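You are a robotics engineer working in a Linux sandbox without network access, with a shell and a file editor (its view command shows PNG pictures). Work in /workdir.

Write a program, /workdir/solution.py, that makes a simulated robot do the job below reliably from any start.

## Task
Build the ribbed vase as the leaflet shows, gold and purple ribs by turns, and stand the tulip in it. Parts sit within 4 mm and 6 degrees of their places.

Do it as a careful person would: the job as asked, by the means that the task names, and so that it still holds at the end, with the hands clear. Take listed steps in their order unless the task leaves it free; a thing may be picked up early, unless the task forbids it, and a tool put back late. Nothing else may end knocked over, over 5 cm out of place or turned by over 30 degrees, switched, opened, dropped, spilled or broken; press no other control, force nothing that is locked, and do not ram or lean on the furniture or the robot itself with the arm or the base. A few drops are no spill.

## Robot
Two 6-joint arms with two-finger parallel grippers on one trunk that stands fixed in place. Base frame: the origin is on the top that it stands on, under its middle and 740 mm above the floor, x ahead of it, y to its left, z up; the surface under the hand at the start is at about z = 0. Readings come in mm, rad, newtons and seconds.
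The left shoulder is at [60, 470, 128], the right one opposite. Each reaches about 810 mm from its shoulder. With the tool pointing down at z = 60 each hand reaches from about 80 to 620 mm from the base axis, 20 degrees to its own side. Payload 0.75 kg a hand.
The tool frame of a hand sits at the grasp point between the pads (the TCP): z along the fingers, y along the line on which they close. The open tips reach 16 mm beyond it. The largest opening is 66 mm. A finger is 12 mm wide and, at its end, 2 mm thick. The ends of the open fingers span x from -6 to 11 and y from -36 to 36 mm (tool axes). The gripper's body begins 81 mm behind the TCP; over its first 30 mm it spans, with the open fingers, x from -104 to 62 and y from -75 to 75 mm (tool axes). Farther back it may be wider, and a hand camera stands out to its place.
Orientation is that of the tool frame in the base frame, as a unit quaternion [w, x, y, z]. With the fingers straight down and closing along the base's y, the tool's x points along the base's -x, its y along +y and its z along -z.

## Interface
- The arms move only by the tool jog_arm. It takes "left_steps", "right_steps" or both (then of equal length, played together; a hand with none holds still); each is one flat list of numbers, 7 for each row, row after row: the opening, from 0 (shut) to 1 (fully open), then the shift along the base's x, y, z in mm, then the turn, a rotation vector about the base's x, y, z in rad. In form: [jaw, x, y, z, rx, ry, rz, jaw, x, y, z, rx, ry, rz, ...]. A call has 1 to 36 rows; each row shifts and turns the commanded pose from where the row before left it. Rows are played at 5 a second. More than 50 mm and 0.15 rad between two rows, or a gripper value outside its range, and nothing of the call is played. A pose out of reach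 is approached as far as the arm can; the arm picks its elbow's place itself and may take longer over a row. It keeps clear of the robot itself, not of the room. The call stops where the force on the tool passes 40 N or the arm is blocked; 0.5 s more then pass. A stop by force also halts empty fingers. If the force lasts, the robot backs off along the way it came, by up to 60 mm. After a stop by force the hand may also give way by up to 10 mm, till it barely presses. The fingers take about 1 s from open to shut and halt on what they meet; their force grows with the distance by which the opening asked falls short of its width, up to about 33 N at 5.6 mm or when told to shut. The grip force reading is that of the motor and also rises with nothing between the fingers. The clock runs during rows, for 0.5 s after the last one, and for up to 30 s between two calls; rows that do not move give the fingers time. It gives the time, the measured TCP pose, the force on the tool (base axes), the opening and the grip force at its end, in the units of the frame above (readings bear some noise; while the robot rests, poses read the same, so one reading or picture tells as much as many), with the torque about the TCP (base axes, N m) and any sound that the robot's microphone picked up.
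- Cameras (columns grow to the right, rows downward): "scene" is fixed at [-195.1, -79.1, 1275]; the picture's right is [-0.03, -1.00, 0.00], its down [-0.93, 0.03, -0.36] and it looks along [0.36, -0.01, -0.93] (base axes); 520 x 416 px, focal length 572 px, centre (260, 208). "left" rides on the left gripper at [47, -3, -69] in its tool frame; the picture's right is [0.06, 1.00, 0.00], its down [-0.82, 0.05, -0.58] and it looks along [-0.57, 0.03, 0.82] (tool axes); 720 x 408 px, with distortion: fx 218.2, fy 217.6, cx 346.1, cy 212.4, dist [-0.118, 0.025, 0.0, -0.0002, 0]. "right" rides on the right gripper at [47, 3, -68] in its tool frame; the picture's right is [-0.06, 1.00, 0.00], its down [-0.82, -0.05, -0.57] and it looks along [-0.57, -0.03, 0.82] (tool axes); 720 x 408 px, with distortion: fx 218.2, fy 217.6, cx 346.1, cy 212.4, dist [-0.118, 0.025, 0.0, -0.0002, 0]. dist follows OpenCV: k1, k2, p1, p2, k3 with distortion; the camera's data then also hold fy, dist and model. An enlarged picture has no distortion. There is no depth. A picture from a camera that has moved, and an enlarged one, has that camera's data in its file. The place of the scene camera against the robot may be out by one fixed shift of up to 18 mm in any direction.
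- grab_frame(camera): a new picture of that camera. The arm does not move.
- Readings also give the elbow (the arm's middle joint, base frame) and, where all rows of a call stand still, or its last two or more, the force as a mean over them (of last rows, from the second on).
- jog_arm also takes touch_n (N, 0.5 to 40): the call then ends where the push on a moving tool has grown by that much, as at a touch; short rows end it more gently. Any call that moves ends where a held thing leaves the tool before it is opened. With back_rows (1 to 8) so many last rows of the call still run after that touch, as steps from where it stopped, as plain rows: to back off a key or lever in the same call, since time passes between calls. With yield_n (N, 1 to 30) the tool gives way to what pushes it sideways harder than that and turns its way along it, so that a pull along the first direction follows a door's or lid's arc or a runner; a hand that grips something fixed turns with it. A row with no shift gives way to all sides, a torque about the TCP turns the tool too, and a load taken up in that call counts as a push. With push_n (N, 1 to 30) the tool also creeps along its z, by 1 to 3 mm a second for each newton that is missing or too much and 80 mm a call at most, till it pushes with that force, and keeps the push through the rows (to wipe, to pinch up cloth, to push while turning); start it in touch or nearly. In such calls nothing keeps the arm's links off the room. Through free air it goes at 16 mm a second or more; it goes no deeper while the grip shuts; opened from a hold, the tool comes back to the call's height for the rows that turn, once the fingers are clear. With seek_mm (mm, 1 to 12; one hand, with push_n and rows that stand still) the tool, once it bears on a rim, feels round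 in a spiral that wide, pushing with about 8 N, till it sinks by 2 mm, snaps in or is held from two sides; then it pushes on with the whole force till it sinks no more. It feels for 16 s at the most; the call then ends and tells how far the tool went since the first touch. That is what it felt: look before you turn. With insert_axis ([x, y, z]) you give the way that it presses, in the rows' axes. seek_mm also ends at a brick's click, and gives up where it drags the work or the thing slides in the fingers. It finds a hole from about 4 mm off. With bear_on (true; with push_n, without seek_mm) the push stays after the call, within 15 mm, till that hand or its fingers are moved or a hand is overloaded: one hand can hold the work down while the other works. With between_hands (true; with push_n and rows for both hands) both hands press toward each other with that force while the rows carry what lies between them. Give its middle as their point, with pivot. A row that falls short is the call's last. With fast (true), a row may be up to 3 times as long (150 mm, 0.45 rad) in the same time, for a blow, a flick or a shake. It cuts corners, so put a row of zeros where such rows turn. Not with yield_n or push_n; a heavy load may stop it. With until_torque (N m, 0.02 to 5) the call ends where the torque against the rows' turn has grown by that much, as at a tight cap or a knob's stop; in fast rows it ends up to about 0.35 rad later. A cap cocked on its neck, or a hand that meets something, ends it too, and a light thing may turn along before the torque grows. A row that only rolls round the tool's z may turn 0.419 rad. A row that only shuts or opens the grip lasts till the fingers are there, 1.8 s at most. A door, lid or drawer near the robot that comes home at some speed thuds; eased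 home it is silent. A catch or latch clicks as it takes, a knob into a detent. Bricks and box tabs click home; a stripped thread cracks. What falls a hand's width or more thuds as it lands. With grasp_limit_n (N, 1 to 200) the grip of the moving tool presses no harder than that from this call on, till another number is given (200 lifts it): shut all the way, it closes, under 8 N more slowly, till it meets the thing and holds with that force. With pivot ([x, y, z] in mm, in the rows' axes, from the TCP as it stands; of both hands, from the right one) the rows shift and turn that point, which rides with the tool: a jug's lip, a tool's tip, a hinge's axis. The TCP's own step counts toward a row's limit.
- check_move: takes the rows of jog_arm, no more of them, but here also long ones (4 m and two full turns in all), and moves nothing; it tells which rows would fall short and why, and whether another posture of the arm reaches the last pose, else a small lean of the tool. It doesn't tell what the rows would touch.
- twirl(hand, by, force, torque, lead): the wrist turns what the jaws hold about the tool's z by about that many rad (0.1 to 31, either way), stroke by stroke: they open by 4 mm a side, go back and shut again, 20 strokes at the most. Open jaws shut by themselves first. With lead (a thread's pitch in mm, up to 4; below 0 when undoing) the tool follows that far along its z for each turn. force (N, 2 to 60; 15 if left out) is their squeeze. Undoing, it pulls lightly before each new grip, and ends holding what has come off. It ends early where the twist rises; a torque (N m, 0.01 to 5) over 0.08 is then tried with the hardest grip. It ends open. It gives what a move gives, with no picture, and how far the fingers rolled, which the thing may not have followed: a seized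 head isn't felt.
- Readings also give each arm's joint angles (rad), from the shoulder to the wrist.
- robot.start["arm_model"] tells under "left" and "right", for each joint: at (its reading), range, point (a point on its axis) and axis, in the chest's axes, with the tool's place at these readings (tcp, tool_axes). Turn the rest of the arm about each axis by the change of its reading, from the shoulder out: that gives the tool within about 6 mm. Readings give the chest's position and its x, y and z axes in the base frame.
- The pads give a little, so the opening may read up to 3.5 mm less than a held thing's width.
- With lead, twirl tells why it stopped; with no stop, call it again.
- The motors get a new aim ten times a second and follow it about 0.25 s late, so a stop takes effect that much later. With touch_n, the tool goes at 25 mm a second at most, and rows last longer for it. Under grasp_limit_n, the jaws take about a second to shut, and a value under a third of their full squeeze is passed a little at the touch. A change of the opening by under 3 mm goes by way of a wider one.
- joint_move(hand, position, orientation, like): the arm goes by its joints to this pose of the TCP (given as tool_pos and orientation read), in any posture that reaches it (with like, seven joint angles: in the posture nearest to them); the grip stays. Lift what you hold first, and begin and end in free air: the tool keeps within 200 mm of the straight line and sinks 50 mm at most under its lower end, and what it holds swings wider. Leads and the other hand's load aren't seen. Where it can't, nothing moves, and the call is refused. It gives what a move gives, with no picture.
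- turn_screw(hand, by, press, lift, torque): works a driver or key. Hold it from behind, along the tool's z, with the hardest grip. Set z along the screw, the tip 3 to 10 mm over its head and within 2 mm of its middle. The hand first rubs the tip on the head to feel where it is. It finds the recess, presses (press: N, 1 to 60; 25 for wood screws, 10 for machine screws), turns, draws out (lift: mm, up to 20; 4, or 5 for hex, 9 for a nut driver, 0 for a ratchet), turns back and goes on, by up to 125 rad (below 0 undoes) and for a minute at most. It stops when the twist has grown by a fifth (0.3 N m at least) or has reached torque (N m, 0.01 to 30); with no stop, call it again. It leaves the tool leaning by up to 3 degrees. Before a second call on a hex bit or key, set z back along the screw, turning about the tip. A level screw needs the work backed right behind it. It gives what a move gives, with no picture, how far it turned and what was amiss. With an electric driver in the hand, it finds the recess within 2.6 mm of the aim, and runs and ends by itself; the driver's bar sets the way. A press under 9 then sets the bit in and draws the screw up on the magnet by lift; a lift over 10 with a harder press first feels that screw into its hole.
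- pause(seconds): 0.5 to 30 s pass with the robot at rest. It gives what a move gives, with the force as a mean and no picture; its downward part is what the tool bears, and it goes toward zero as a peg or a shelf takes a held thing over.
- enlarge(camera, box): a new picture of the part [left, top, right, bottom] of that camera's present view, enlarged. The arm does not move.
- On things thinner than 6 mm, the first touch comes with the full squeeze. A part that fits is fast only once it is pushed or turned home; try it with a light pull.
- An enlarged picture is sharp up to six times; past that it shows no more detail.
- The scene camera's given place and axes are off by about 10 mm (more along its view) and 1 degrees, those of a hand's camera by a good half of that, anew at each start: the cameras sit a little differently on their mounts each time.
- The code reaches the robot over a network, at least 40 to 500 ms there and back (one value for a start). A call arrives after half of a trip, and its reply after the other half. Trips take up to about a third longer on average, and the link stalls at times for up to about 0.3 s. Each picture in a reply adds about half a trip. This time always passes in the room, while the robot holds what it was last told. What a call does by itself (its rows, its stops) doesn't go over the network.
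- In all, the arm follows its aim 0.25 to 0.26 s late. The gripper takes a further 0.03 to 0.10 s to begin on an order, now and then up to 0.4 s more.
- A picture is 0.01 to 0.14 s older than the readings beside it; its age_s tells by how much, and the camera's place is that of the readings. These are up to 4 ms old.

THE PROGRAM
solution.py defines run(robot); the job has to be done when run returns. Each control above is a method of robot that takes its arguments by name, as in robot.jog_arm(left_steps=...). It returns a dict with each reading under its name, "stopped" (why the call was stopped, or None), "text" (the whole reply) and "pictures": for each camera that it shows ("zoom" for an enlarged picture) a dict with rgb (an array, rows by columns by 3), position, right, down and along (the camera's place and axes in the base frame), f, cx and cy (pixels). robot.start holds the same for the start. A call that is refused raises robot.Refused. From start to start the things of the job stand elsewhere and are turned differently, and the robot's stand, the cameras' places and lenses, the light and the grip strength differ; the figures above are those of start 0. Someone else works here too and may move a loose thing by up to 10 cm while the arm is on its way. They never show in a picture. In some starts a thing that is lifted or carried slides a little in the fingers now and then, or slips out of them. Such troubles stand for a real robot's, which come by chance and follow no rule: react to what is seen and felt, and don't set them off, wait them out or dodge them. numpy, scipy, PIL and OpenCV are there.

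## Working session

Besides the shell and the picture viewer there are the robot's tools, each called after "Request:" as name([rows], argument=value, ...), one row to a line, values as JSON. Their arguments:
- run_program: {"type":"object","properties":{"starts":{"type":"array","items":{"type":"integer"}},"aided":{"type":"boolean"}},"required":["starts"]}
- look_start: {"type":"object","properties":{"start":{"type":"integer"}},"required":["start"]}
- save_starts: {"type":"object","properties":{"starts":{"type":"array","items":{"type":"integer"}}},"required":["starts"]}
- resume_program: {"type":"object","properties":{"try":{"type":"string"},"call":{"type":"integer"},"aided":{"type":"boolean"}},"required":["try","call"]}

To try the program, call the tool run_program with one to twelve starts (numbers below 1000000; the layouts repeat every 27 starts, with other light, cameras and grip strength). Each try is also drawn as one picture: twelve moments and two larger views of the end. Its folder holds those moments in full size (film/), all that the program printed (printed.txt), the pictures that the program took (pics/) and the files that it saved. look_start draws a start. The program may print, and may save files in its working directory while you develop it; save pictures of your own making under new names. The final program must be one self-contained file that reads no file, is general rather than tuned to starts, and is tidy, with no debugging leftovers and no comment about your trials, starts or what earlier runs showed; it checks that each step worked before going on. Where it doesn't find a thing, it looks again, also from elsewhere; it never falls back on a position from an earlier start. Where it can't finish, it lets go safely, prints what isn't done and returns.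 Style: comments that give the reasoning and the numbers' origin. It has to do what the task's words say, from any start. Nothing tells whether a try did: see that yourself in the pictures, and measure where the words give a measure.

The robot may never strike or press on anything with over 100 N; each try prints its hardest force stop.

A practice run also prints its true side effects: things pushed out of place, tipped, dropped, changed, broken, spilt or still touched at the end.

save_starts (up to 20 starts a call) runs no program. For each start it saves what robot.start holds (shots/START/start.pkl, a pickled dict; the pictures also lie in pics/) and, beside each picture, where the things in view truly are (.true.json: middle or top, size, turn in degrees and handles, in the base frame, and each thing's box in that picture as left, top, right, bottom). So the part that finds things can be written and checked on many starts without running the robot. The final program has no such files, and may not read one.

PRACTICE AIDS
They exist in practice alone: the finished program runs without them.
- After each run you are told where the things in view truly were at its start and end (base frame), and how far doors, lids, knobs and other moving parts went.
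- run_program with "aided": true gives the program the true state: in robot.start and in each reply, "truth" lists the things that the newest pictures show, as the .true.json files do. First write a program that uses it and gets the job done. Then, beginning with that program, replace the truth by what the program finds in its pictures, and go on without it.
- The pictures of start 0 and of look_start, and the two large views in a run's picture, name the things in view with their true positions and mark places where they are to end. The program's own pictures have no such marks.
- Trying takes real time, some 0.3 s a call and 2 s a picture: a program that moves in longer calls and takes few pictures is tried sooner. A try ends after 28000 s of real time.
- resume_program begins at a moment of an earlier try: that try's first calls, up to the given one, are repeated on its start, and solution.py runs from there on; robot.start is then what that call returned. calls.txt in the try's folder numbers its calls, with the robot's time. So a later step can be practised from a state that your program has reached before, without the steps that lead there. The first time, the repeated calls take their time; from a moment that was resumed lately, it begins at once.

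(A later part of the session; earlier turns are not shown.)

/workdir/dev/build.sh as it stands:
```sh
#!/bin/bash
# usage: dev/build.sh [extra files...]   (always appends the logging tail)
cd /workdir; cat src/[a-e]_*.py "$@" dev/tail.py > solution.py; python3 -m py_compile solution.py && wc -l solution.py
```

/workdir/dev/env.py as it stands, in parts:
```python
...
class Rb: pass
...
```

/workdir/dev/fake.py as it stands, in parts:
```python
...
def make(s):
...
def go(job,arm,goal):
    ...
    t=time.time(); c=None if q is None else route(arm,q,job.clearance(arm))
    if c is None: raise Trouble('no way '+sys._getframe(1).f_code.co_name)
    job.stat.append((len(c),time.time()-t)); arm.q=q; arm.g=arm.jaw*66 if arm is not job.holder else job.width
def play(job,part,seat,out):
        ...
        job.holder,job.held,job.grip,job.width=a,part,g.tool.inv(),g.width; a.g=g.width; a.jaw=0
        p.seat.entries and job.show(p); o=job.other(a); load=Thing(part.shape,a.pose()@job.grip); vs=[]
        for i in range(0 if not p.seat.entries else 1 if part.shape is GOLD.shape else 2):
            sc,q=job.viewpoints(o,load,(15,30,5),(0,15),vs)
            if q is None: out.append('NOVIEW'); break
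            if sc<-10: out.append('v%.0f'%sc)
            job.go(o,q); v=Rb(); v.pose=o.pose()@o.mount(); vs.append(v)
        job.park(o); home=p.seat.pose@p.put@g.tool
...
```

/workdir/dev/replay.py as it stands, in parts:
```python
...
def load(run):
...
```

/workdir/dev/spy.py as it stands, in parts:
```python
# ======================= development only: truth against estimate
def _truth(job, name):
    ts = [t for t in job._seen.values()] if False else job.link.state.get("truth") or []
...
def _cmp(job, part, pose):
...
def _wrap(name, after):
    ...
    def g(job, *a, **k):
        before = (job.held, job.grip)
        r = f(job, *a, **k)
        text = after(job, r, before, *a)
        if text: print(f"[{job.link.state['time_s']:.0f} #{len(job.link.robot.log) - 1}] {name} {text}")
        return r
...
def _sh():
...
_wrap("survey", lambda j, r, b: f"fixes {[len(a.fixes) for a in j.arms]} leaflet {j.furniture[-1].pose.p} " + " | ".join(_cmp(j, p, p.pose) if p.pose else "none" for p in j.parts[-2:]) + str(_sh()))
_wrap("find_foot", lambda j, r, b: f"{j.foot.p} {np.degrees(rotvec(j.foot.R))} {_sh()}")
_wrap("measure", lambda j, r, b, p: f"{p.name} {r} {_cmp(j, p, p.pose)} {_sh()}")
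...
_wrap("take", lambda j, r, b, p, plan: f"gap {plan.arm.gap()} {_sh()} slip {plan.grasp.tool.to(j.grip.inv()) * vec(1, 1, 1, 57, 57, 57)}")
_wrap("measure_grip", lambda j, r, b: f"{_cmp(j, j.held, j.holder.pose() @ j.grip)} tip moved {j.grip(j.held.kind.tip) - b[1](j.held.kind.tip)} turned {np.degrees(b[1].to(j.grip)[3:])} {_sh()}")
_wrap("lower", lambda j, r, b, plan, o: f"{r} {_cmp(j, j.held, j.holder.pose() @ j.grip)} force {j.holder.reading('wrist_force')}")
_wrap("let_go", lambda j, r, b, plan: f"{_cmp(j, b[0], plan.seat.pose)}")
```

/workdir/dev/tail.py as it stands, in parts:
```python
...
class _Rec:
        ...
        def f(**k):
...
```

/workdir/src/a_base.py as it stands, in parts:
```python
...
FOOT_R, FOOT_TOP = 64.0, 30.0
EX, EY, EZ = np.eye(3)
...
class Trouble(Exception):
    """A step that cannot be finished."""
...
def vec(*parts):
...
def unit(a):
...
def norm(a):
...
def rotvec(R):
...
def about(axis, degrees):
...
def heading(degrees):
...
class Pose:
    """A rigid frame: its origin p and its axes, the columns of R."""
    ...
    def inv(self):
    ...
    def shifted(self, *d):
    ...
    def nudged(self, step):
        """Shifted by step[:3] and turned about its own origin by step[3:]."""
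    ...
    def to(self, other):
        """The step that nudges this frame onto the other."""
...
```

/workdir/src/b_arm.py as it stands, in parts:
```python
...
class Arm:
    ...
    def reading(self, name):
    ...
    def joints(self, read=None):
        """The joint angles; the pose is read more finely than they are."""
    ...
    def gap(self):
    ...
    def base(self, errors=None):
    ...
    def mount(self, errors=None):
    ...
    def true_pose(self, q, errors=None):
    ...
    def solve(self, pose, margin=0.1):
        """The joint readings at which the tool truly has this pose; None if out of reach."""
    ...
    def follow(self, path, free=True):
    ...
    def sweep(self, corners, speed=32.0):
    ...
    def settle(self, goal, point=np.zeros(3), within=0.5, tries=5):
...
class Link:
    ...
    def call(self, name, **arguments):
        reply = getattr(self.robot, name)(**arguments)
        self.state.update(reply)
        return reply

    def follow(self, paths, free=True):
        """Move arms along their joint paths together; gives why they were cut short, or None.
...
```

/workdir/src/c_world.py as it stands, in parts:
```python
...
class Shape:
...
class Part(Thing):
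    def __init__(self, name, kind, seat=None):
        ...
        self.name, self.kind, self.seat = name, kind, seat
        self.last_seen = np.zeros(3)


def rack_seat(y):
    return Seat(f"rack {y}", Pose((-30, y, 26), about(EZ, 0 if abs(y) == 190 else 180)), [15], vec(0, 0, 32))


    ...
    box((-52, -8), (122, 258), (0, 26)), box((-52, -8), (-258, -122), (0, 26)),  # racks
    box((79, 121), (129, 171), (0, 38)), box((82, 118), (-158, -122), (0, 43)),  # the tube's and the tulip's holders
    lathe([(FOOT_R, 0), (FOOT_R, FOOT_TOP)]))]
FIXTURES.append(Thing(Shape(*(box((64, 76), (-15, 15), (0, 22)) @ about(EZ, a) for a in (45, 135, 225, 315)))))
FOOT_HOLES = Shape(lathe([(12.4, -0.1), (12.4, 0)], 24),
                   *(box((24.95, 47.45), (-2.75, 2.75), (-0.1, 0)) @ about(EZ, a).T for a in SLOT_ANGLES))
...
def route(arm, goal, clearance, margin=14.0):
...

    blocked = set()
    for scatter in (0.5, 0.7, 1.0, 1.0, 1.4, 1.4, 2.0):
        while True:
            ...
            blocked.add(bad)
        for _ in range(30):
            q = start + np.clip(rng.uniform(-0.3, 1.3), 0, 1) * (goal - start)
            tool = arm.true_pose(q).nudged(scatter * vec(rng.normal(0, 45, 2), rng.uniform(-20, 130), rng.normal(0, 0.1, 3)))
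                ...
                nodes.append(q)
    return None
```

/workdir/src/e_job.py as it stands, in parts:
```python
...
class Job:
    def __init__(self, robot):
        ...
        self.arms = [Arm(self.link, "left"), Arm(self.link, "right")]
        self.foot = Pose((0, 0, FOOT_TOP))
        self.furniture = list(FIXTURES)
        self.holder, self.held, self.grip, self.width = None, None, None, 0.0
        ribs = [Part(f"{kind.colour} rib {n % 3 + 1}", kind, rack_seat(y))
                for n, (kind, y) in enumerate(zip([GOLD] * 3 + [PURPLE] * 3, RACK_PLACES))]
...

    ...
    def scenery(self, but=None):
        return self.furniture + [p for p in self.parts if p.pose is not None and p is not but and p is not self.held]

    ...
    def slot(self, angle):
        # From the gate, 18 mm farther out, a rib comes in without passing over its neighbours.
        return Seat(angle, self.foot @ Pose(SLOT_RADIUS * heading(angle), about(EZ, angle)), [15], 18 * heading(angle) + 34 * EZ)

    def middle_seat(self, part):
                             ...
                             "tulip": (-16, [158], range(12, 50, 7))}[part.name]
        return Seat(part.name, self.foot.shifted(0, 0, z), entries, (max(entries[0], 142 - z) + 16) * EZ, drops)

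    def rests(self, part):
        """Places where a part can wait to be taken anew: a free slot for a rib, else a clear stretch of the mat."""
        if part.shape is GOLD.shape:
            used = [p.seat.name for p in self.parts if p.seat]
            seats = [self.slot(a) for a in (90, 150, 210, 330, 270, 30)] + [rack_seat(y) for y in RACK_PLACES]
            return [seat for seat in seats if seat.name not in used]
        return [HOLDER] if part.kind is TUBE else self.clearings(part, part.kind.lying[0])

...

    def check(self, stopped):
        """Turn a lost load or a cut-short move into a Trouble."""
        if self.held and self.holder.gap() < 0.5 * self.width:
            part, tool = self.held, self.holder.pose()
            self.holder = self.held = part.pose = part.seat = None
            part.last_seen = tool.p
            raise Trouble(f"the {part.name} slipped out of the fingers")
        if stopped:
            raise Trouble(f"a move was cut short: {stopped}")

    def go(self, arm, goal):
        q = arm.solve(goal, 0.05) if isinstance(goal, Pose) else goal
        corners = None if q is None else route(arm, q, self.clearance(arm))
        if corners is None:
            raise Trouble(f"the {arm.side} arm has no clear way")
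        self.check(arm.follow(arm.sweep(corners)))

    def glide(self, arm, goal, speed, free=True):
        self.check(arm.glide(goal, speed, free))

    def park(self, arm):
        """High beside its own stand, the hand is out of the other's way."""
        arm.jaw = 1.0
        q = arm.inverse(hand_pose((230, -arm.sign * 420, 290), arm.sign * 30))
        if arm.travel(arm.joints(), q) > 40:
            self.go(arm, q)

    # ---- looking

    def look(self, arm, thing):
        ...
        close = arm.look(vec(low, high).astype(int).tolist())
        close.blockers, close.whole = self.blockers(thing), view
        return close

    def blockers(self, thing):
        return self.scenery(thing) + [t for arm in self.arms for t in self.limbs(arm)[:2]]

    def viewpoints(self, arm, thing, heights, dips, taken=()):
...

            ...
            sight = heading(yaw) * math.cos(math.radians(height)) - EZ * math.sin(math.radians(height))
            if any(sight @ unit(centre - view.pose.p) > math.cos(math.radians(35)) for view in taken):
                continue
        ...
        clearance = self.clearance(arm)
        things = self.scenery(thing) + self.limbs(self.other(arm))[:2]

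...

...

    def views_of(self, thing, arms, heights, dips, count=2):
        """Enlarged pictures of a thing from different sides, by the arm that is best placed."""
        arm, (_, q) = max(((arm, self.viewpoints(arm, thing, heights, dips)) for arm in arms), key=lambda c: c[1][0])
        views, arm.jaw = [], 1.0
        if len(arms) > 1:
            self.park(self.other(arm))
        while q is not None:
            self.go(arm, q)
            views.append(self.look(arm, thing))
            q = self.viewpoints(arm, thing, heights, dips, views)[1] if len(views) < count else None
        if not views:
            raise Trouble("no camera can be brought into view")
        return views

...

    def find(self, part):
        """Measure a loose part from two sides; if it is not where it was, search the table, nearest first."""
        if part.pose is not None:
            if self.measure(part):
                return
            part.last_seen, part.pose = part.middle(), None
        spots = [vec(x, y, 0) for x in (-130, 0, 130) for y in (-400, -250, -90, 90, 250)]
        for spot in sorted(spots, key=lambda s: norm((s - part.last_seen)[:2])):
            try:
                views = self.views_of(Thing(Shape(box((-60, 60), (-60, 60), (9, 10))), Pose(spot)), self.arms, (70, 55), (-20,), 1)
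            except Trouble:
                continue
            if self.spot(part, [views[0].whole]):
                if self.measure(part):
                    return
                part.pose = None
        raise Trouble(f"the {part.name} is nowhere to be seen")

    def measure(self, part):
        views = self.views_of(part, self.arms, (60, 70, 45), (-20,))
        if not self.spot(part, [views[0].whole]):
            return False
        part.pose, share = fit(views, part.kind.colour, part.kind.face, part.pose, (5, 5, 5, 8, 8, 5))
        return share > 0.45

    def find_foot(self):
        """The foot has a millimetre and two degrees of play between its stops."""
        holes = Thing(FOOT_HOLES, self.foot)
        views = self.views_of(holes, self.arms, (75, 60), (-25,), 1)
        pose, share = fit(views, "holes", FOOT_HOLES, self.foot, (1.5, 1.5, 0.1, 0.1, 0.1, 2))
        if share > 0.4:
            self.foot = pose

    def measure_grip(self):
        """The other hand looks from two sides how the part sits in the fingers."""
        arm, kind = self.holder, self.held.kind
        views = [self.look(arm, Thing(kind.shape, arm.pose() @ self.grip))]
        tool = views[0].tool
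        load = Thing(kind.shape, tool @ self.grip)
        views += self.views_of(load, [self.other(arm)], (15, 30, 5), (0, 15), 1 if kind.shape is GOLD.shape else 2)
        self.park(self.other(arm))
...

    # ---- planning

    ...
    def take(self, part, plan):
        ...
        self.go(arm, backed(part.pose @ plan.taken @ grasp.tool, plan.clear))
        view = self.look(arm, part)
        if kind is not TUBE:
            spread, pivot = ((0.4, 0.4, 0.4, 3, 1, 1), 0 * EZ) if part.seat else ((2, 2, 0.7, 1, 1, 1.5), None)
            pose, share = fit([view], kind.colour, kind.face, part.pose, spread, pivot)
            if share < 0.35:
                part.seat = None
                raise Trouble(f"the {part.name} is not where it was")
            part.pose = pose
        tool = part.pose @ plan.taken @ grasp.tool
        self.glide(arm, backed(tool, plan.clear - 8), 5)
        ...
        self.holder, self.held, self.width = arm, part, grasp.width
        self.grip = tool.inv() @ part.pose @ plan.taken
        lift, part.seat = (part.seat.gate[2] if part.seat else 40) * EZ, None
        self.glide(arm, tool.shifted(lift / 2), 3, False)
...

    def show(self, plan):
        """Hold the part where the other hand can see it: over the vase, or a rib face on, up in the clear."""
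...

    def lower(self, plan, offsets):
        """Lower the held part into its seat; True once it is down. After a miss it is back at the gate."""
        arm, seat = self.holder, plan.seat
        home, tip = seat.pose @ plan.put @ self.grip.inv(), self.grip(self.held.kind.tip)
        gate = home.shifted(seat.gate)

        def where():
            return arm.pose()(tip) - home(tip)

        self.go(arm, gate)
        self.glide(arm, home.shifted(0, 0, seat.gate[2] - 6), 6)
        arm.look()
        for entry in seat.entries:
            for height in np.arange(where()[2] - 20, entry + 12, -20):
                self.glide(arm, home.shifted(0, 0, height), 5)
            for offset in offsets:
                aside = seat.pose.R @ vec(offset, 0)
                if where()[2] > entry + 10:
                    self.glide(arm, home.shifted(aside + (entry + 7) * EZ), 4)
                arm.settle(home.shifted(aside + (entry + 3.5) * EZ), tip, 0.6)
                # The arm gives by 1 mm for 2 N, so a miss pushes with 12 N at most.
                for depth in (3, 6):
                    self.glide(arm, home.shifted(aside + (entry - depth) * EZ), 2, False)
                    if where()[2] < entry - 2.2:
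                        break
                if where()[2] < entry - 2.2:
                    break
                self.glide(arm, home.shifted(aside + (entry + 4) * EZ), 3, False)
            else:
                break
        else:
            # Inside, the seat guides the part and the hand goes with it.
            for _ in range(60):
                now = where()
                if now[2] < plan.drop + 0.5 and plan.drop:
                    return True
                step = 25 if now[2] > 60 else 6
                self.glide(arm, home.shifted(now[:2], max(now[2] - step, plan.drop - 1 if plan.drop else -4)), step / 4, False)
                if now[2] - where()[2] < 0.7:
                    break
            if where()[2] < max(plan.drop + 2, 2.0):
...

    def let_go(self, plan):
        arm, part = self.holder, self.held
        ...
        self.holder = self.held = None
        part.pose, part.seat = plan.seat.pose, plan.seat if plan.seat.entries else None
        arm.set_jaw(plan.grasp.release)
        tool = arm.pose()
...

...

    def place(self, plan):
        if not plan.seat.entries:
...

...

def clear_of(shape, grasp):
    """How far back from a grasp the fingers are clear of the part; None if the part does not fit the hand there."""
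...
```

View /tmp/a.png

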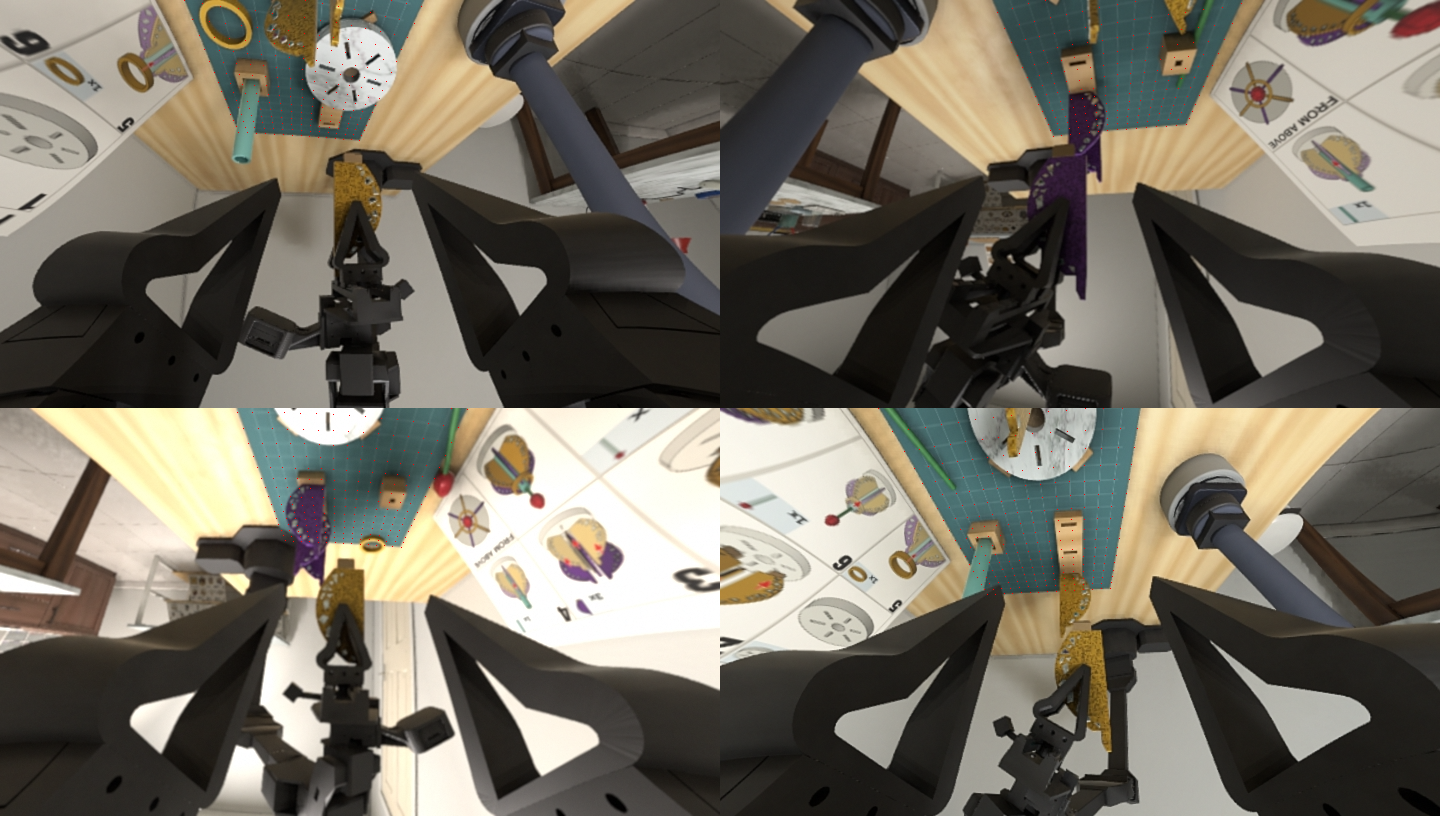

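```bash
cd /workdir && python3 - <<'E'
p='src/c_world.py'; s=open(p).read()
s=s.replace('''    box((79, 121), (129, 171), (0, 38)), box((82, 118), (-158, -122), (0, 43)),  # the tube's and the tulip's holders
    lathe([(FOOT_R, 0), (FOOT_R, FOOT_TOP)]))]
FIXTURES.append(Thing(Shape(*(box((64, 76), (-15, 15), (0, 22)) @ about(EZ, a) for a in (45, 135, 225, 315)))))
''','''    box((79, 121), (129, 171), (0, 38)), box((82, 118), (-158, -122), (0, 43)))]  # the tube's and the tulip's holders
FIXTURES.append(Thing(Shape(*(box((64, 76), (-15, 15), (0, 22)) @ about(EZ, a) for a in (45, 135, 225, 315)))))
FOOT = Shape(lathe([(FOOT_R, -22), (FOOT_R, 0)]))
''')
s=s.replace('''        self.last_seen = np.zeros(3)
''','''        self.doubt, self.last_seen = seat is None, np.zeros(3)
''')
open(p,'w').write(s)

p='src/b_arm.py'; s=open(p).read()
s=s.replace('''        reply = getattr(self.robot, name)(**arguments)
''','''        try:
            reply = getattr(self.robot, name)(**arguments)
        except self.robot.Refused as refusal:
            raise Trouble(f"{name} was refused: {refusal}") from refusal
''')
open(p,'w').write(s)

p='src/e_job.py'; s=open(p).read()
def sub(a,b,new):
    global s
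    i=s.index(a); j=s.index(b,i); s=s[:i]+new+s[j:]
s=s.replace('''        self.foot = Pose((0, 0, FOOT_TOP))
        self.furniture = list(FIXTURES)
''','''        self.foot = Thing(FOOT, Pose((0, 0, FOOT_TOP)))
        self.furniture = FIXTURES + [self.foot]
''')
s=s.replace("return self.furniture + [p for p in self.parts if p.pose is not None and p is not but and p is not self.held]","return [t for t in self.furniture + self.parts if t.pose is not None and t is not but and t is not self.held]")
s=s.replace("self.foot @ Pose(SLOT","self.foot.pose @ Pose(SLOT").replace("self.foot.shifted(0, 0, z)","self.foot.pose.shifted(0, 0, z)")
s=s.replace('''            used = [p.seat.name for p in self.parts if p.seat]
            seats = [self.slot(a) for a in (90, 150, 210, 330, 270, 30)] + [rack_seat(y) for y in RACK_PLACES]
            return [seat for seat in seats if seat.name not in used]''','''            used = [p.seat.name for p in self.parts if p.seat]
            return [seat for seat in map(rack_seat, sorted(RACK_PLACES, key=abs)) if seat.name not in used]''')
s=s.replace("a free slot for a rib, else a clear stretch of the mat.\"\"\"","a rack or the holder, else a clear stretch of the mat.\n\n        The foot will not do, as a rib pulled out of it jams and lifts it.\"\"\"")
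sub("    def check(self","    def glide(self",'''    def check(self, stopped):
        """Turn a lost load or a cut-short move into a Trouble."""
        if stopped and self.held:
            self.link.call("pause", seconds=1.5)
        if self.held and self.holder.gap() < 0.5 * self.width:
            part, tool = self.held, self.holder.pose()
            self.holder = self.held = part.pose = part.seat = None
            part.doubt, part.last_seen = True, tool.p
            raise Trouble(f"the {part.name} slipped out of the fingers")
        if stopped:
            raise Trouble(f"a move was cut short: {stopped}")

    def go(self, arm, goal):
        """Take a clear way to a pose or to joint angles."""
        clearance = self.clearance(arm)
        # After a mishap the hand may be in among things: a load comes out upward, bare fingers backward.
        for _ in range(14):
            if clearance(arm.joints()) > 2.5:
                break
            out = arm.pose().shifted(15 * EZ) if arm is self.holder else backed(arm.pose(), 15)
            if arm.solve(out, 0.05) is not None:
                self.glide(arm, out, 5, False)
        q = arm.solve(goal, 0.05) if isinstance(goal, Pose) else goal
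        corners = None if q is None else route(arm, q, clearance)
        if corners is None:
            raise Trouble(f"the {arm.side} arm has no clear way")
        self.check(arm.follow(arm.sweep(corners)))

''')
s=s.replace('''        return self.scenery(thing) + [t for arm in self.arms for t in self.limbs(arm)[:2]]
''','''        return self.scenery(thing) + [t for arm in arms for t in self.limbs(arm)[:2 if thing is self.held else 3]]
''').replace("def blockers(self, thing):","def blockers(self, thing, arms):").replace("self.blockers(thing), view","self.blockers(thing, self.arms), view")
s=s.replace("things = self.scenery(thing) + self.limbs(self.other(arm))[:2]","things = self.blockers(thing, [self.other(arm)])")
s=s.replace('''    def views_of(self, thing, arms, heights, dips, count=2):
        """Enlarged pictures of a thing from different sides, by the arm that is best placed."""
''','''    def views_of(self, thing, arms, heights, dips, count=2):
        """Enlarged pictures of a thing from different sides, by the arm that is best placed."""
''')
sub("    def find(self, part)","    # ---- planning",'''    def find(self, part):
        """Measure a part from two sides; if it is not where it was, search the table, nearest first."""
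        if part.pose is not None:
            if self.measure(part):
                return
            part.last_seen, part.pose, part.seat = part.middle(), None, None
        spots = [vec(x, y, 0) for x in (-130, 0, 130) for y in (-400, -250, -90, 90, 250)]
        for spot in [part.last_seen * [1, 1, 0]] + sorted(spots, key=lambda s: norm((s - part.last_seen)[:2])):
            try:
                views = self.views_of(Thing(Shape(box((-60, 60), (-60, 60), (9, 10))), Pose(spot)), self.arms, (70, 55), (-20,), 1)
            except Trouble:
                continue
            if self.spot(part, [views[0].whole]):
                if self.measure(part):
                    return
                part.pose = None
        raise Trouble(f"the {part.name} is nowhere to be seen")

    def measure(self, part):
        """Refit a part's pose from two sides; True if it is there."""
        kind = part.kind
        views = self.views_of(part, self.arms, (35, 50, 20) if part.seat else (60, 70, 45), (0, -20))
        pose, share = fit(views, kind.colour, kind.face, part.pose, (4, 4, 4, 4, 4, 4))
        if share < 0.6 and not part.seat and self.spot(part, [views[0].whole]):
            pose, share = fit(views, kind.colour, kind.face, part.pose, (5, 5, 5, 8, 8, 5))
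        if share > 0.45:
            part.pose, part.doubt = pose, False
        return share > 0.45

    def measure_foot(self, arms):
        """The foot has a millimetre and two degrees of play between its stops, and each rib stirs it."""
        views = [self.look(arm, self.foot) for arm in arms]
        pose, share = fit(views, "holes", FOOT_HOLES, self.foot.pose, (0.7, 0.7, 0.1, 0.1, 0.1, 1))
        if share > 0.4:
            self.foot.pose = pose

    def measure_grip(self, seat):
        """The other hand looks how the part sits in the fingers."""
        arm, viewer, part = self.holder, self.other(self.holder), self.held
        kind, rib = part.kind, part.shape is GOLD.shape
        for rise in (0, 40, 80):
            self.go(arm, arm.pose().shifted(rise * EZ)) if rise else None
            tool = arm.look().tool
            part.pose = tool @ self.grip
            if self.viewpoints(viewer, part, (30, 45, 15), (0, 15))[0] > -10:
                break
        views = self.views_of(part, [viewer], (30, 45, 15), (0, 15))
        if seat.name in SLOT_ANGLES or kind is TUBE:
            self.measure_foot(self.arms)
        self.park(viewer)
        # It can only have slid along the pads and turned between them.
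        best = (None, 0.0)
        for angle in (0, 12, -12, 25, -25, 40, -40):
            guess = tool @ Pose(R=about(EY, angle)) @ self.grip
            best = max(best, fit(views, kind.colour, kind.face, guess, (4, 0.7, 4, 0.5 if rib else 1.5, 5, 0.5 if rib else 1.5), tool),
                       key=lambda f: f[1])
            if best[1] > 0.7:
                break
        if best[1] < 0.35:
            raise Trouble(f"the {part.name} cannot be made out in the fingers")
        self.grip = tool.inv() @ best[0]

''')
sub("        view = self.look(arm, part)\n        if kind is not TUBE","        tool = part.pose @ plan.taken",'''        view = self.look(arm, part)
        if kind is not TUBE:
            spread, pivot = ((0.4, 0.4, 0.4, 2, 1, 1), Pose(part.pose.p)) if part.seat else ((2, 2, 0.7, 1, 1, 1.5), None)
            pose, share = fit([view], kind.colour, kind.face, part.pose, spread, pivot)
            if share < 0.35:
                part.doubt = True
                raise Trouble(f"the {part.name} is not where it was")
            part.pose = pose
''')
s=s.replace('''            part.seat = None
            raise Trouble(f"the fingers missed''','''            part.doubt = True
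            raise Trouble(f"the fingers missed''')
s=s.replace('''        self.grip = tool.inv() @ part.pose @ plan.taken
''','''        # Shutting, the fingers square the part to themselves.
        self.grip = Pose().nudged(grasp.tool.inv().to(tool.inv() @ part.pose @ plan.taken) * 0) @ squared(tool.inv() @ part.pose @ plan.taken, grasp)
''').replace("Pose().nudged(grasp.tool.inv().to(tool.inv() @ part.pose @ plan.taken) * 0) @ ","")
sub("    def show(self","    def let_go(self",'''    def lower(self, plan, offsets):
        """Lower the held part into its seat; True once it is in. After a miss it is back at the gate."""
        arm, seat = self.holder, plan.seat
        home, tip = seat.pose @ plan.put @ self.grip.inv(), self.grip(self.held.kind.tip)
        aside = np.zeros(2)

        def where():
            return arm.pose()(tip) - home(tip)

        def sink(level):
            """Down to a level or a stop. The arm gives by 1 mm for 2 N, so a stop is pushed with 12 N."""
            stalls = 0
            while stalls < 2 and where()[2] > level + 1:
                now = where()
                # The seat guides the part, and the hand goes with it.
                across = aside + np.clip(now[:2] - aside, -1, 1)
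                self.glide(arm, home.shifted(across, max(now[2] - 6, level - 1)), 2, False)
                stalls = stalls + 1 if now[2] - where()[2] < 0.8 else 0
            return where()[2]

        self.go(arm, home.shifted(seat.gate))
        self.glide(arm, home.shifted(0, 0, seat.gate[2] - 6), 6)
        arm.look()
        for entry, level in zip(seat.entries, seat.entries[1:] + [plan.drop or -3]):
            for aside in (aside + seat.pose.R[:2, :2] @ offsets.T).T if False else [aside + seat.pose.R[:2, :2] @ o for o in offsets]:
                if where()[2] > entry + 10:
                    self.glide(arm, home.shifted(aside, entry + 7), 4)
                arm.settle(home.shifted(aside, entry + 3.5), tip, 0.6)
                self.glide(arm, home.shifted(aside, entry - 3), 2, False)
                # Heights are good to 2 mm, so only a part that sinks by over twice that has gone in.
                if sink(max(level, entry - 18)) < entry - 4.5:
                    break
                self.glide(arm, home.shifted(aside, entry + 6), 3, False)
            else:
                self.glide(arm, home.shifted(aside, seat.gate[2] - 6), 5, False)
                self.glide(arm, home.shifted(seat.gate), 6)
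                return False
            while where()[2] > level + 32:
                self.glide(arm, home.shifted(aside, max(where()[2] - 25, level + 14)), 5)
        sink(level)
        return True

'''.replace("(aside + seat.pose.R[:2, :2] @ offsets.T).T if False else ",""))
s=s.replace('''        part.pose, part.seat = plan.seat.pose, plan.seat if plan.seat.entries else None
''','''        part.pose, part.seat, part.doubt = plan.seat.pose, plan.seat if plan.seat.entries else None, True
''')
sub("    def place(self","def clear_of",'''    def place(self, plan, seat_for):
        """Bring the held part to the plan's seat and let it go there."""
        arm, part = self.holder, self.held
        if not plan.seat.entries:
            return self.lay(plan)
        for spread in (1.2, 1.8, 2.5):
            self.go(arm, plan.seat.pose.shifted(plan.seat.gate) @ plan.put @ self.grip.inv())
            self.measure_grip(plan.seat)
            seat = seat_for() if plan.seat.name == seat_for().name else plan.seat
            put = self.rate_putting(arm, part, seat, self.grip.inv(), plan.grasp, plan.clear)[1]
            if put is None:
                raise Trouble(f"the {part.name} has slid too far in the fingers")
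            plan = plan._replace(seat=seat, put=put[0], drop=put[1])
            if self.lower(plan, [vec(0, 0)] + [spread * heading(a)[:2] for a in (0, 180, 90, 270)]):
                return self.let_go(plan)
            print(f"the {part.name} did not go in")
        raise Trouble(f"the {part.name} does not go in")

    def put(self, part, seat_for):
        """Bring a part to its place in the vase; `seat_for` tells where that is by now."""
        plan = None
        for _ in range(8):
            try:
                if not self.held:
                    if part.doubt:
                        self.find(part)
                    if part.seat and part.seat.name == seat_for().name:
                        return
                    plan = self.choose(part, seat_for())
                    self.take(part, plan)
                self.place(plan, seat_for)
            except Trouble as trouble:
                print(trouble)
        raise Trouble(f"the {part.name} is not in its place")

    def build(self):
        self.survey()
        # The leaflet: gold ribs, then purple ones between them, the tube, the collar, the tulip.
        for part, angle in zip(self.parts, (270, 30, 150, 90, 330, 210)):
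            self.put(part, functools.partial(self.slot, angle))
        for part in self.parts[6:]:
            self.put(part, functools.partial(self.middle_seat, part))
        for arm in self.arms:
            self.park(arm)


def squared(grip, grasp):
    """A part's pose in the tool's frame, keeping only what the pads allow: a shift along them and a turn between them."""
    return Pose().nudged(Pose().to(grip @ grasp.tool) * vec(1, 0, 1, 0, 1, 0)) @ grasp.tool.inv()


''')
open(p,'w').write(s)

p='dev/fake.py'; s=open(p).read()
s=s.replace("p.seat.entries and job.show(p); o=job.other(a); load=Thing(part.shape,a.pose()@job.grip); vs=[]","job.go(a,p.seat.pose.shifted(p.seat.gate)@p.put@g.tool); o=job.other(a); part.pose=a.pose()@job.grip; load=part; vs=[]")
s=s.replace("1 if part.shape is GOLD.shape else 2","2").replace("(15,30,5)","(30,45,15)").replace("if sc<-10: out.append('v%.0f'%sc)","out.append('v%.0f'%sc)")
open(p,'w').write(s)
E
(OMP_NUM_THREADS=1 timeout 570 python3 dev/fake.py 3 1 5 > /tmp/f1.txt 2>&1 & OMP_NUM_THREADS=1 timeout 570 python3 dev/fake.py 2 4 > /tmp/f2.txt 2>&1; wait; cat /tmp/f1.txt /tmp/f2.txt)
```

```text
3 [215.   0.] l>270(-1 h60 t15) v-9 v-8 l>30(-0 h60 t0) v-8 v-11 l>150(-0 h60 t0) v-8 v-9 no grasp brings the purple rib 1 to its place | legs 3 t route 10 plan 0 all 24
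1 [315. -50.] l>270(-5 h90 t30) v-8 v-9 no grasp brings the gold rib 2 to its place | legs 2 t route 5 plan 1 all 12
5 [ 215. -100.] r>270(-0 h60 t0) v-10 v-11 l>rack 135(-0 h60 t0) v-8 v-9 r>30(-0 h60 t0) v-8 v-10 l>150(-1 h60 t-15) v-7 v-8 r>90(-4 h80 t-15) v-10 v-11 r>330(-2 h60 t-30) v-7 v-10 r>210(-2 h60 t-30) v-8 v-12 r>tube(-9 h150 t-60 d8) v-6 v-5 r>collar(-1 h18 t0) v-7 v-6 r>tulip(-6 h164 t-90 d12) v-5 v-5 | legs 4 t route 109 plan 27 all 147
2 [215. -50.] l>270(-1 h60 t15) v-8 v-9 l>30(-1 h60 t0) v-8 v-8 l>150(-0 h60 t0) v-8 v-9 r>90(-6 h80 t-15) v-9 v-10 no way play | legs 4 t route 257 plan 4 all 303
4 [ 265. -100.] r>270(-1 h60 t0) v-9 v-10 l>rack 135(-0 h60 t0) v-8 v-9 r>30(-1 h60 t-15) v-7 v-7 l>150(-1 h60 t-15) v-6 v-9 r>90(-4 h80 t-15) v-10 v-11 r>330(-2 h60 t-30) v-8 v-11 r>210(-2 h60 t-30) v-7 v-9 r>tube(-9 h150 t-60 d8) v-6 v-7 r>collar(-1 h18 t0) v-6 v-7 r>tulip(-7 h150 t-90 d26) v-5 v-6 | legs 4 t route 155 plan 29 all 192
```

```bash
cd /workdir && cat > /tmp/d2.py <<'E'
__name__='x'
exec(open('/workdir/dev/fake.py').read())
np.set_printoptions(precision=2)
for s in (3,1,2,0,5):
  job,F=make(s); print(s,F,job.arms[0].lengths)
  for a in job.arms:
    out=''
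    for name,seat in [(y,rack_seat(y)) for y in RACK_PLACES]+[(x,job.slot(x)) for x in SLOT_ANGLES]:
        best=None
        for g in GOLD.grasps[:112]:
            if abs(g.tool.p[2]-70)>1 or g.tool.p[0]: continue
            qs=[a.solve((seat.pose@g.tool).shifted(d),0.0) for d in (0*EZ,seat.gate)]
            if all(q is not None for q in qs): best=max(best or 0,min(q[2] for q in qs))
        out+=f' {name}:'+('%.2f'%best if best else '-')
    print(' ',a.side,out)
job,F=make(3)
for part,angle in zip(job.parts,(270,30,150)): part.seat=job.slot(angle); part.pose=part.seat.pose
part=job.parts[3]; seat=job.slot(90); a=job.arms[1]
for g in GOLD.grasps[:112]:
    if g.tool.R[0,0]>0: continue
    t=seat.pose@g.tool; q=a.solve(t,0); q2=a.solve(t.shifted(seat.gate),0)
    if q is not None: print(g.tool.p,round(math.degrees(math.atan2(g.tool.R[0,2],-g.tool.R[2,2]))),q,q2 is not None and q2[2].round(2),'%.1f'%Thing(hand_shape(17),t).gap_to(job.scenery(part)))
E
OMP_NUM_THREADS=1 python3 /tmp/d2.py
```

```text
3 [215.   0.   0.] (305.9018960385829, 300.0605438907288, 199.70883806181436)
  left  135:1.85 190:2.05 245:2.23 -135:- -190:- -245:- 30:1.11 90:1.91 150:1.70 210:1.16 270:1.52 330:1.43
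  right  135:- 190:- 245:- -135:1.85 -190:2.05 -245:2.23 30:1.43 90:1.52 150:1.16 210:1.70 270:1.91 330:1.11
1 [315. -50.   0.] (305.8364595662198, 300.03618115154046, 199.7113166548155)
  left  135:1.62 190:1.83 245:2.03 -135:- -190:- -245:- 30:- 90:1.51 150:1.43 210:0.32 270:1.05 330:1.01
  right  135:0.60 190:- 245:- -135:1.99 -190:2.17 -245:2.33 30:1.51 90:1.49 150:1.06 210:1.85 270:1.83 330:1.09
2 [215. -50.   0.] (305.91712930138453, 299.9844829320343, 199.8105352577786)
  left  135:1.65 190:1.87 245:2.07 -135:- -190:- -245:- 30:0.85 90:1.73 150:1.48 210:0.87 270:1.30 330:1.17
  right  135:0.66 190:- 245:- -135:2.03 -190:2.22 -245:2.38 30:1.65 90:1.72 150:1.39 210:1.89 270:2.07 330:1.31
0 [ 265. -100.    0.] (305.8632537589306, 300.0094665173084, 199.71394543196024)
  left  135:1.42 190:1.67 245:1.89 -135:- -190:- -245:- 30:- 90:1.43 150:1.22 210:- 270:0.91 330:0.77
  right  135:1.04 190:0.60 245:- -135:2.19 -190:2.36 -245:2.50 30:1.78 90:1.79 150:1.44 210:2.06 270:2.08 330:1.43
5 [ 215. -100.    0.] (305.9290440608737, 299.9139876697984, 199.71394543196024)
  left  135:1.43 190:1.67 245:1.89 -135:- -190:- -245:- 30:0.44 90:1.53 150:1.23 210:0.41 270:1.02 330:0.85
  right  135:1.05 190:0.61 245:- -135:2.20 -190:2.37 -245:2.51 30:1.84 90:1.89 150:1.58 210:2.07 270:2.20 330:1.49
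[ 0.  0. 60.] 45 [ 1.17  0.5   1.66  0.87  0.37 -1.13] 1.54 -15.7
[ 0.  0. 60.] 30 [ 1.21  0.56  1.44  0.29  0.67 -0.55] 1.3 -12.4
[ 0.  0. 60.] 15 [ 1.24  0.68  1.17  0.1   1.04 -0.37] 1.0 -15.4
[ 0.  0. 60.] 0 [ 1.27  0.86  0.84  0.    1.44 -0.3 ] 0.58 -8.9
[ 0.  0. 70.] 45 [ 1.17  0.48  1.65  0.82  0.39 -1.07] 1.52 -11.6
[ 0.  0. 70.] 30 [ 1.21  0.54  1.43  0.28  0.7  -0.54] 1.28 -9.9
[ 0.  0. 70.] 15 [ 1.24  0.67  1.16  0.1   1.07 -0.36] 0.97 -9.9
[ 0.  0. 70.] 0 [ 1.27  0.85  0.81  0.    1.47 -0.3 ] 0.54 -7.5
[ 0.  0. 80.] 45 [ 1.17  0.46  1.63  0.77  0.41 -1.02] 1.51 -8.9
[ 0.  0. 80.] 30 [ 1.21  0.53  1.41  0.27  0.72 -0.53] 1.26 -9.4
[ 0.  0. 80.] 15 [ 1.24  0.66  1.13  0.09  1.1  -0.36] 0.95 -8.9
[ 0.  0. 80.] 0 [ 1.27  0.85  0.79  0.    1.5  -0.3 ] 0.49 -5.1
[ 0.  0. 90.] 45 [ 1.17  0.45  1.62  0.72  0.43 -0.97] 1.49 -8.8
[ 0.  0. 90.] 30 [ 1.21  0.52  1.39  0.26  0.75 -0.51] 1.24 -9.0
[ 0.  0. 90.] 15 [ 1.24  0.65  1.11  0.09  1.13 -0.36] 0.92 -7.7
[ 0.  0. 90.] 0 [ 1.27  0.85  0.76  0.    1.54 -0.3 ] 0.44 -2.0
[ 6.  0. 60.] 45 [ 1.18  0.51  1.63  0.85  0.37 -1.1 ] 1.51 -11.5
[ 6.  0. 60.] 30 [ 1.21  0.57  1.41  0.28  0.68 -0.54] 1.27 -15.4
[ 6.  0. 60.] 15 [ 1.25  0.7   1.14  0.09  1.06 -0.36] 0.96 -16.8
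[ 6.  0. 60.] 0 [ 1.28  0.88  0.79  0.    1.46 -0.29] 0.51 -5.0
[ 6.  0. 70.] 45 [ 1.18  0.5   1.62  0.8   0.39 -1.05] 1.5 -15.9
[ 6.  0. 70.] 30 [ 1.21  0.56  1.4   0.27  0.7  -0.53] 1.25 -10.1
[ 6.  0. 70.] 15 [ 1.25  0.69  1.12  0.09  1.08 -0.36] 0.94 -10.0
[ 6.  0. 70.] 0 [ 1.28  0.88  0.77  0.    1.49 -0.29] 0.47 -1.6
[ 6.  0. 80.] 45 [ 1.18  0.48  1.61  0.75  0.41 -0.99] 1.48 -9.6
[ 6.  0. 80.] 30 [ 1.21  0.55  1.38  0.27  0.73 -0.51] 1.23 -9.6
[ 6.  0. 80.] 15 [ 1.25  0.68  1.1   0.09  1.11 -0.36] 0.91 -9.4
[ 6.  0. 80.] 0 [ 1.28  0.88  0.74  0.    1.53 -0.29] 0.41 0.7
[ 6.  0. 90.] 45 [ 1.18  0.46  1.59  0.71  0.43 -0.95] 1.46 -8.4
[ 6.  0. 90.] 30 [ 1.21  0.54  1.36  0.26  0.76 -0.5 ] 1.21 -7.8
[ 6.  0. 90.] 15 [ 1.25  0.67  1.08  0.09  1.14 -0.35] 0.88 -5.6
[ 6.  0. 90.] 0 [ 1.28  0.88  0.71  0.    1.56 -0.29] 0.35 2.6
```

```bash
cd /workdir && python3 - <<'E'
p='src/c_world.py'; s=open(p).read()
i=s.index("        for _ in range(30):\n            q = start"); j=s.index("    return None",i)
s=s[:i]+'''        if scatter:
            tools = [arm.true_pose(start + np.clip(rng.uniform(-0.4, 1.4), 0, 1) * (goal - start)).nudged(
                scatter * vec(rng.normal(0, 45, 2), rng.uniform(-20, 130), rng.normal(0, 0.1, 3))) for _ in range(25)]
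        else:
            # Mostly it does to rise at both ends, leaning toward the shoulder where reach runs out.
            tools = [tool.shifted(unit(arm.base()(arm.shoulder) - tool.p)[:2] * inward, rise)
                     for tool in (arm.true_pose(q) for q in (start, (start + goal) / 2, goal))
                     for rise, inward in ((50, 0), (110, 0), (150, 0), (110, 60), (160, 110))]
        nodes += [q for q in map(arm.solve, tools) if q is not None and spare(q) > 2]
'''+s[j:]
s=s.replace("for scatter in (0.5, 0.7, 1.0, 1.0, 1.4, 1.4, 2.0):","for scatter in (0, 0.5, 0.7, 1.0, 1.0, 1.4, 1.4, 2.0):")
s=s.replace('''def rack_seat(y):
    return Seat(f"rack {y}", Pose((-30, y, 26), about(EZ, 0 if abs(y) == 190 else 180)), [15], vec(0, 0, 32))''','''def rack_seat(y, yaw):
    return Seat(f"rack {y}", Pose((-30, y, 26), about(EZ, yaw)), [15], vec(0, 0, 32))''')
open(p,'w').write(s)
p='src/e_job.py'; s=open(p).read()
s=s.replace("kind, rack_seat(y))","kind, rack_seat(y, 0 if abs(y) == 190 else 180))")
s=s.replace("return [seat for seat in map(rack_seat, sorted(RACK_PLACES, key=abs)) if seat.name not in used]","seats = [rack_seat(y, yaw) for y in sorted(RACK_PLACES, key=abs) for yaw in (0, 180)]\n            return [seat for seat in seats if seat.name not in used]")
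open(p,'w').write(s)
p='dev/fake.py'; s=open(p).read()
s=s.replace("raise Trouble('no way '+sys._getframe(1).f_code.co_name)","raise Trouble(f'no way line {sys._getframe(1).f_lineno} {arm.side} clear {job.clearance(arm)(arm.q):.0f} {q is not None and job.clearance(arm)(q)}')")
open(p,'w').write(s)
E
(OMP_NUM_THREADS=1 timeout 570 python3 dev/fake.py 1 5 > /tmp/f1.txt 2>&1 & OMP_NUM_THREADS=1 timeout 570 python3 -m cProfile -s cumtime dev/fake.py 2 > /tmp/f2.txt 2>&1; wait; cat /tmp/f1.txt; head -40 /tmp/f2.txt | cut -c1-400)
```

```text
1 [315. -50.] l>270(-5 h90 t30) v-8 v-9 no grasp brings the gold rib 2 to its place | legs 2 t route 4 plan 2 all 13
5 [ 215. -100.] r>270(-0 h60 t0) v-10 v-11 l>rack 135(-0 h60 t0) v-8 v-8 r>30(-0 h60 t0) v-8 v-10 l>150(-1 h60 t-15) v-7 v-8 r>90(-4 h80 t-15) v-10 v-11 r>330(-2 h60 t-30) v-7 v-10 r>210(-2 h60 t-30) v-8 v-12 r>tube(-9 h150 t-60 d8) v-6 v-5 r>collar(-1 h18 t0) v-7 v-6 r>tulip(-6 h164 t-90 d12) v-5 v-5 | legs 4 t route 61 plan 24 all 95
2 [215. -50.] l>270(-1 h60 t15) v-8 v-9 l>30(-1 h60 t0) v-8 v-8 l>150(-0 h60 t0) v-8 v-9 r>90(-6 h80 t-15) v-9 v-10 no way line 39 left clear 20 20.0 | legs 5 t route 102 plan 3 all 209
         76944949 function calls (76535099 primitive calls) in 209.969 seconds

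   Ordered by: cumulative time

   ncalls  tottime  percall  cumtime  percall filename:lineno(function)
    434/1    0.075    0.000  209.972  209.972 {built-in method builtins.exec}
        1    0.000    0.000  209.972  209.972 fake.py:1(<module>)
        4    0.001    0.000  208.605   52.151 fake.py:25(play)
       24    0.001    0.000  197.548    8.231 fake.py:20(go)
       24    0.415    0.017  197.497    8.229 <string>:835(route)
    43196    0.354    0.000  193.844    0.004 <string>:843(spare)
     1483    0.005    0.000  192.615    0.130 {built-in method builtins.next}
     2545    0.016    0.000  192.507    0.076 <string>:869(<genexpr>)
     1400    0.560    0.000  192.484    0.137 <string>:847(is_free)
    44462    0.178    0.000  192.331    0.004 <string>:1089(<lambda>)
   197454   16.085    0.000  151.172    0.001 <string>:713(gap_to)
502373/112280    0.616    0.000  149.715    0.001 {built-in method builtins.min}
   141742    0.485    0.000  149.436    0.001 <string>:1089(<genexpr>)
   602488   24.878    0.000   44.000    0.000 <string>:662(distance)
    45525    1.172    0.000   43.105    0.001 <string>:828(limb)
    44504    0.157    0.000   42.530    0.001 <string>:1076(limbs)
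    94900    6.268    0.000   29.472    0.000 <string>:395(chain)
  2051421    4.027    0.000   22.402    0.000 <string>:37(norm)
   586879    1.252    0.000   21.231    0.000 <string>:41(turn)
   586879   19.637    0.000   19.637    0.000 {Rodrigues}
  2145667   10.595    0.000   19.483    0.000 _linalg.py:2623(norm)
  2155700   13.965    0.000   19.449    0.000 <string>:67(__matmul__)
  2357097   12.115    0.000   18.822    0.000 <string>:73(inv)
    48904    0.403    0.000   18.186    0.000 <string>:426(joint_errors)
  2707862   15.883    0.000   16.939    0.000 <string>:70(__call__)
    48906    0.800    0.000   16.754    0.000 <string>:420(_weight)
  2047003    4.508    0.000   14.624    0.000 fromnumeric.py:2241(clip)
  4757992    5.161    0.000   13.165    0.000 <string>:64(__init__)
  2050077    2.223    0.000   10.131    0.000 fromnumeric.py:51(_wrapfunc)
   608022    1.189    0.000    9.393    0.000 fromnumeric.py:2589(all)
  9860019    8.952    0.000    8.952    0.000 {built-in method numpy.array}
      357    0.007    0.000    8.677    0.024 <string>:1040(best_of)
  1320348    8.324    0.000    8.324    0.000 {method 'reduce' of 'numpy.ufunc' objects}
   616698    2.187    0.000    8.269    0.000 fromnumeric.py:89(_wrapreduction_any_all)
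```

```bash
cd /workdir && python3 - <<'E'
p='src/c_world.py'; s=open(p).read()
s=s.replace("for scatter in (0, 0.5, 0.7, 1.0, 1.0, 1.4, 1.4, 2.0):","for scatter in (0, 0.6, 1.0, 1.5, 0):")
open(p,'w').write(s)
p='src/e_job.py'; s=open(p).read()
old=s[s.index("        while q is not None:\n            self.go(arm, q)"):s.index("        if not views:\n            raise Trouble(\"no camera")]
s=s.replace(old,'''        tried = []
        while q is not None and len(tried) < count + 2:
            tried.append((arm.true_pose(q) @ arm.mount()).p)
            corners = route(arm, q, self.clearance(arm))
            if corners:
                self.check(arm.follow(arm.sweep(corners)))
                views.append(self.look(arm, thing))
            q = self.viewpoints(arm, thing, heights, dips, tried)[1] if len(views) < count else None
''')
s=s.replace("if any(sight @ unit(centre - view.pose.p) > math.cos(math.radians(35)) for view in taken):","if any(sight @ unit(centre - place) > math.cos(math.radians(35)) for place in taken):")
s=s.replace('''            self.park(self.other(arm))
        tried = []''','''            self.park(self.other(arm))
        self.withdraw(arm)
        tried = []''')
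old=s[s.index("    def go(self, arm, goal):"):s.index("    def glide(self")]
s=s.replace(old,'''    def withdraw(self, arm):
        """After a mishap the hand may be in among things: a load comes out upward, bare fingers backward."""
        clearance = self.clearance(arm)
        for _ in range(14):
            out = arm.pose().shifted(15 * EZ) if arm is self.holder else backed(arm.pose(), 15)
            if clearance(arm.joints()) > 2.5 or arm.solve(out, 0.05) is None:
                break
            self.glide(arm, out, 5, False)

    def go(self, arm, goal):
        """Take a clear way to a pose or to joint angles."""
        self.withdraw(arm)
        q = arm.solve(goal, 0.05) if isinstance(goal, Pose) else goal
        corners = None if q is None else route(arm, q, self.clearance(arm))
        if corners is None:
            raise Trouble(f"the {arm.side} arm has no clear way")
        self.check(arm.follow(arm.sweep(corners)))

''')
s=s.replace("(30, 45, 15), (0, 15))[0] > -10:","(30, 45, 15), (0, 15))[0] > -12:")
open(p,'w').write(s)
p='dev/fake.py'; s=open(p).read()
s=s.replace("job.go(o,q); v=Rb(); v.pose=o.pose()@o.mount(); vs.append(v)","vs.append((o.true_pose(q)@o.mount()).p)\n            try: job.go(o,q)\n            except Trouble: out.append('NOWAY')")
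open(p,'w').write(s)
p='dev/spy.py'; s=open(p).read()
s=s.replace('''_wrap("find_foot", lambda j, r, b: f"{j.foot.p} {np.degrees(rotvec(j.foot.R))} {_sh()}")''','''_wrap("measure_foot", lambda j, r, b, a: f"{j.foot.pose.p[:2]} {np.degrees(rotvec(j.foot.pose.R))[2]:.1f} {_sh()} true {[(t['centre'][:2], t['yaw']) for t in _truth(j, 'foot')]}")''')
s=s.replace('lambda j, r, b: f"{_cmp(j, j.held, j.holder.pose() @ j.grip)} tip','lambda j, r, b, s: f"{_cmp(j, j.held, j.holder.pose() @ j.grip)} tip')
s=s.replace('''_wrap("let_go", lambda j, r, b, plan: f"{_cmp(j, b[0], plan.seat.pose)}")\n''','')
s=s.replace('''force {j.holder.reading('wrist_force')}")''','''calls {len(j.link.robot.log) - j._mark}")''').replace("        before = (job.held, job.grip)\n","        before = (job.held, job.grip)\n        if name == 'lower': job._mark = len(job.link.robot.log)\n")
s=s.replace('''print(f"[{job.link.state['time_s']:.0f} #{len(job.link.robot.log) - 1}] {name} {text}")''','''print(f"[{job.link.state['time_s']:.0f} #{len(job.link.robot.log) - 1}] {name} {text}", file=_log, flush=True)''')
s=s.replace("def _truth(","_log = open('spy.txt', 'w')\n_print = print\ndef print(*a, **k):\n    _print(*a, **k)\n    if 'file' not in k: _print(*a, file=_log, flush=True)\ndef _truth(",1)
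s+='''
# checkpoints, so that resume_program can go on from the start of any part
import pickle as _pk, sys as _sys, types as _types, os as _os
_mod = _types.ModuleType("sol"); _sys.modules["sol"] = _mod
for _c in (Pose, View, Arm, Link, Shape, Thing, Part, Seat, Job):
    _c.__module__ = "sol"; setattr(_mod, _c.__name__, _c)
_named = {k: v for k, v in globals().items() if isinstance(v, (Shape, Kind))}
_named.update({k + ".shape": v.shape for k, v in list(_named.items()) if isinstance(v, Kind)})
class _P(_pk.Pickler):
    def persistent_id(s, o):
        if isinstance(o, Link): return "link"
        return next((k for k, v in _named.items() if v is o), None) if isinstance(o, (Shape, Kind)) else None
_put = Job.put
def _saving_put(job, part, *a):
    n = len(job.link.robot.log) - 1
    _P(open(f"job{n}.pkl", "wb")).dump((job.__dict__, {k: v for k, v in job.link.state.items() if k != "pictures"}))
    print(f"== {part.name} from call {n}", file=_log, flush=True)
    return _put(job, part, *a)
Job.put = _saving_put
if _os.path.exists("/workdir/dev/resume.txt"):
    _init, _survey = Job.__init__, Job.survey
    def _resumed(job, robot):
        link = Link(robot)
        class U(_pk.Unpickler):
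            def persistent_load(s, k): return link if k == "link" else _named[k]
        d, state = U(open(open("/workdir/dev/resume.txt").read().strip(), "rb")).load()
        link.state = {**state, **link.state}; job.__dict__.update(d)
    Job.__init__, Job.survey = _resumed, lambda job: None
'''
open(p,'w').write(s)
E
dev/build.sh dev/spy.py
```

```text
1662 solution.py
```

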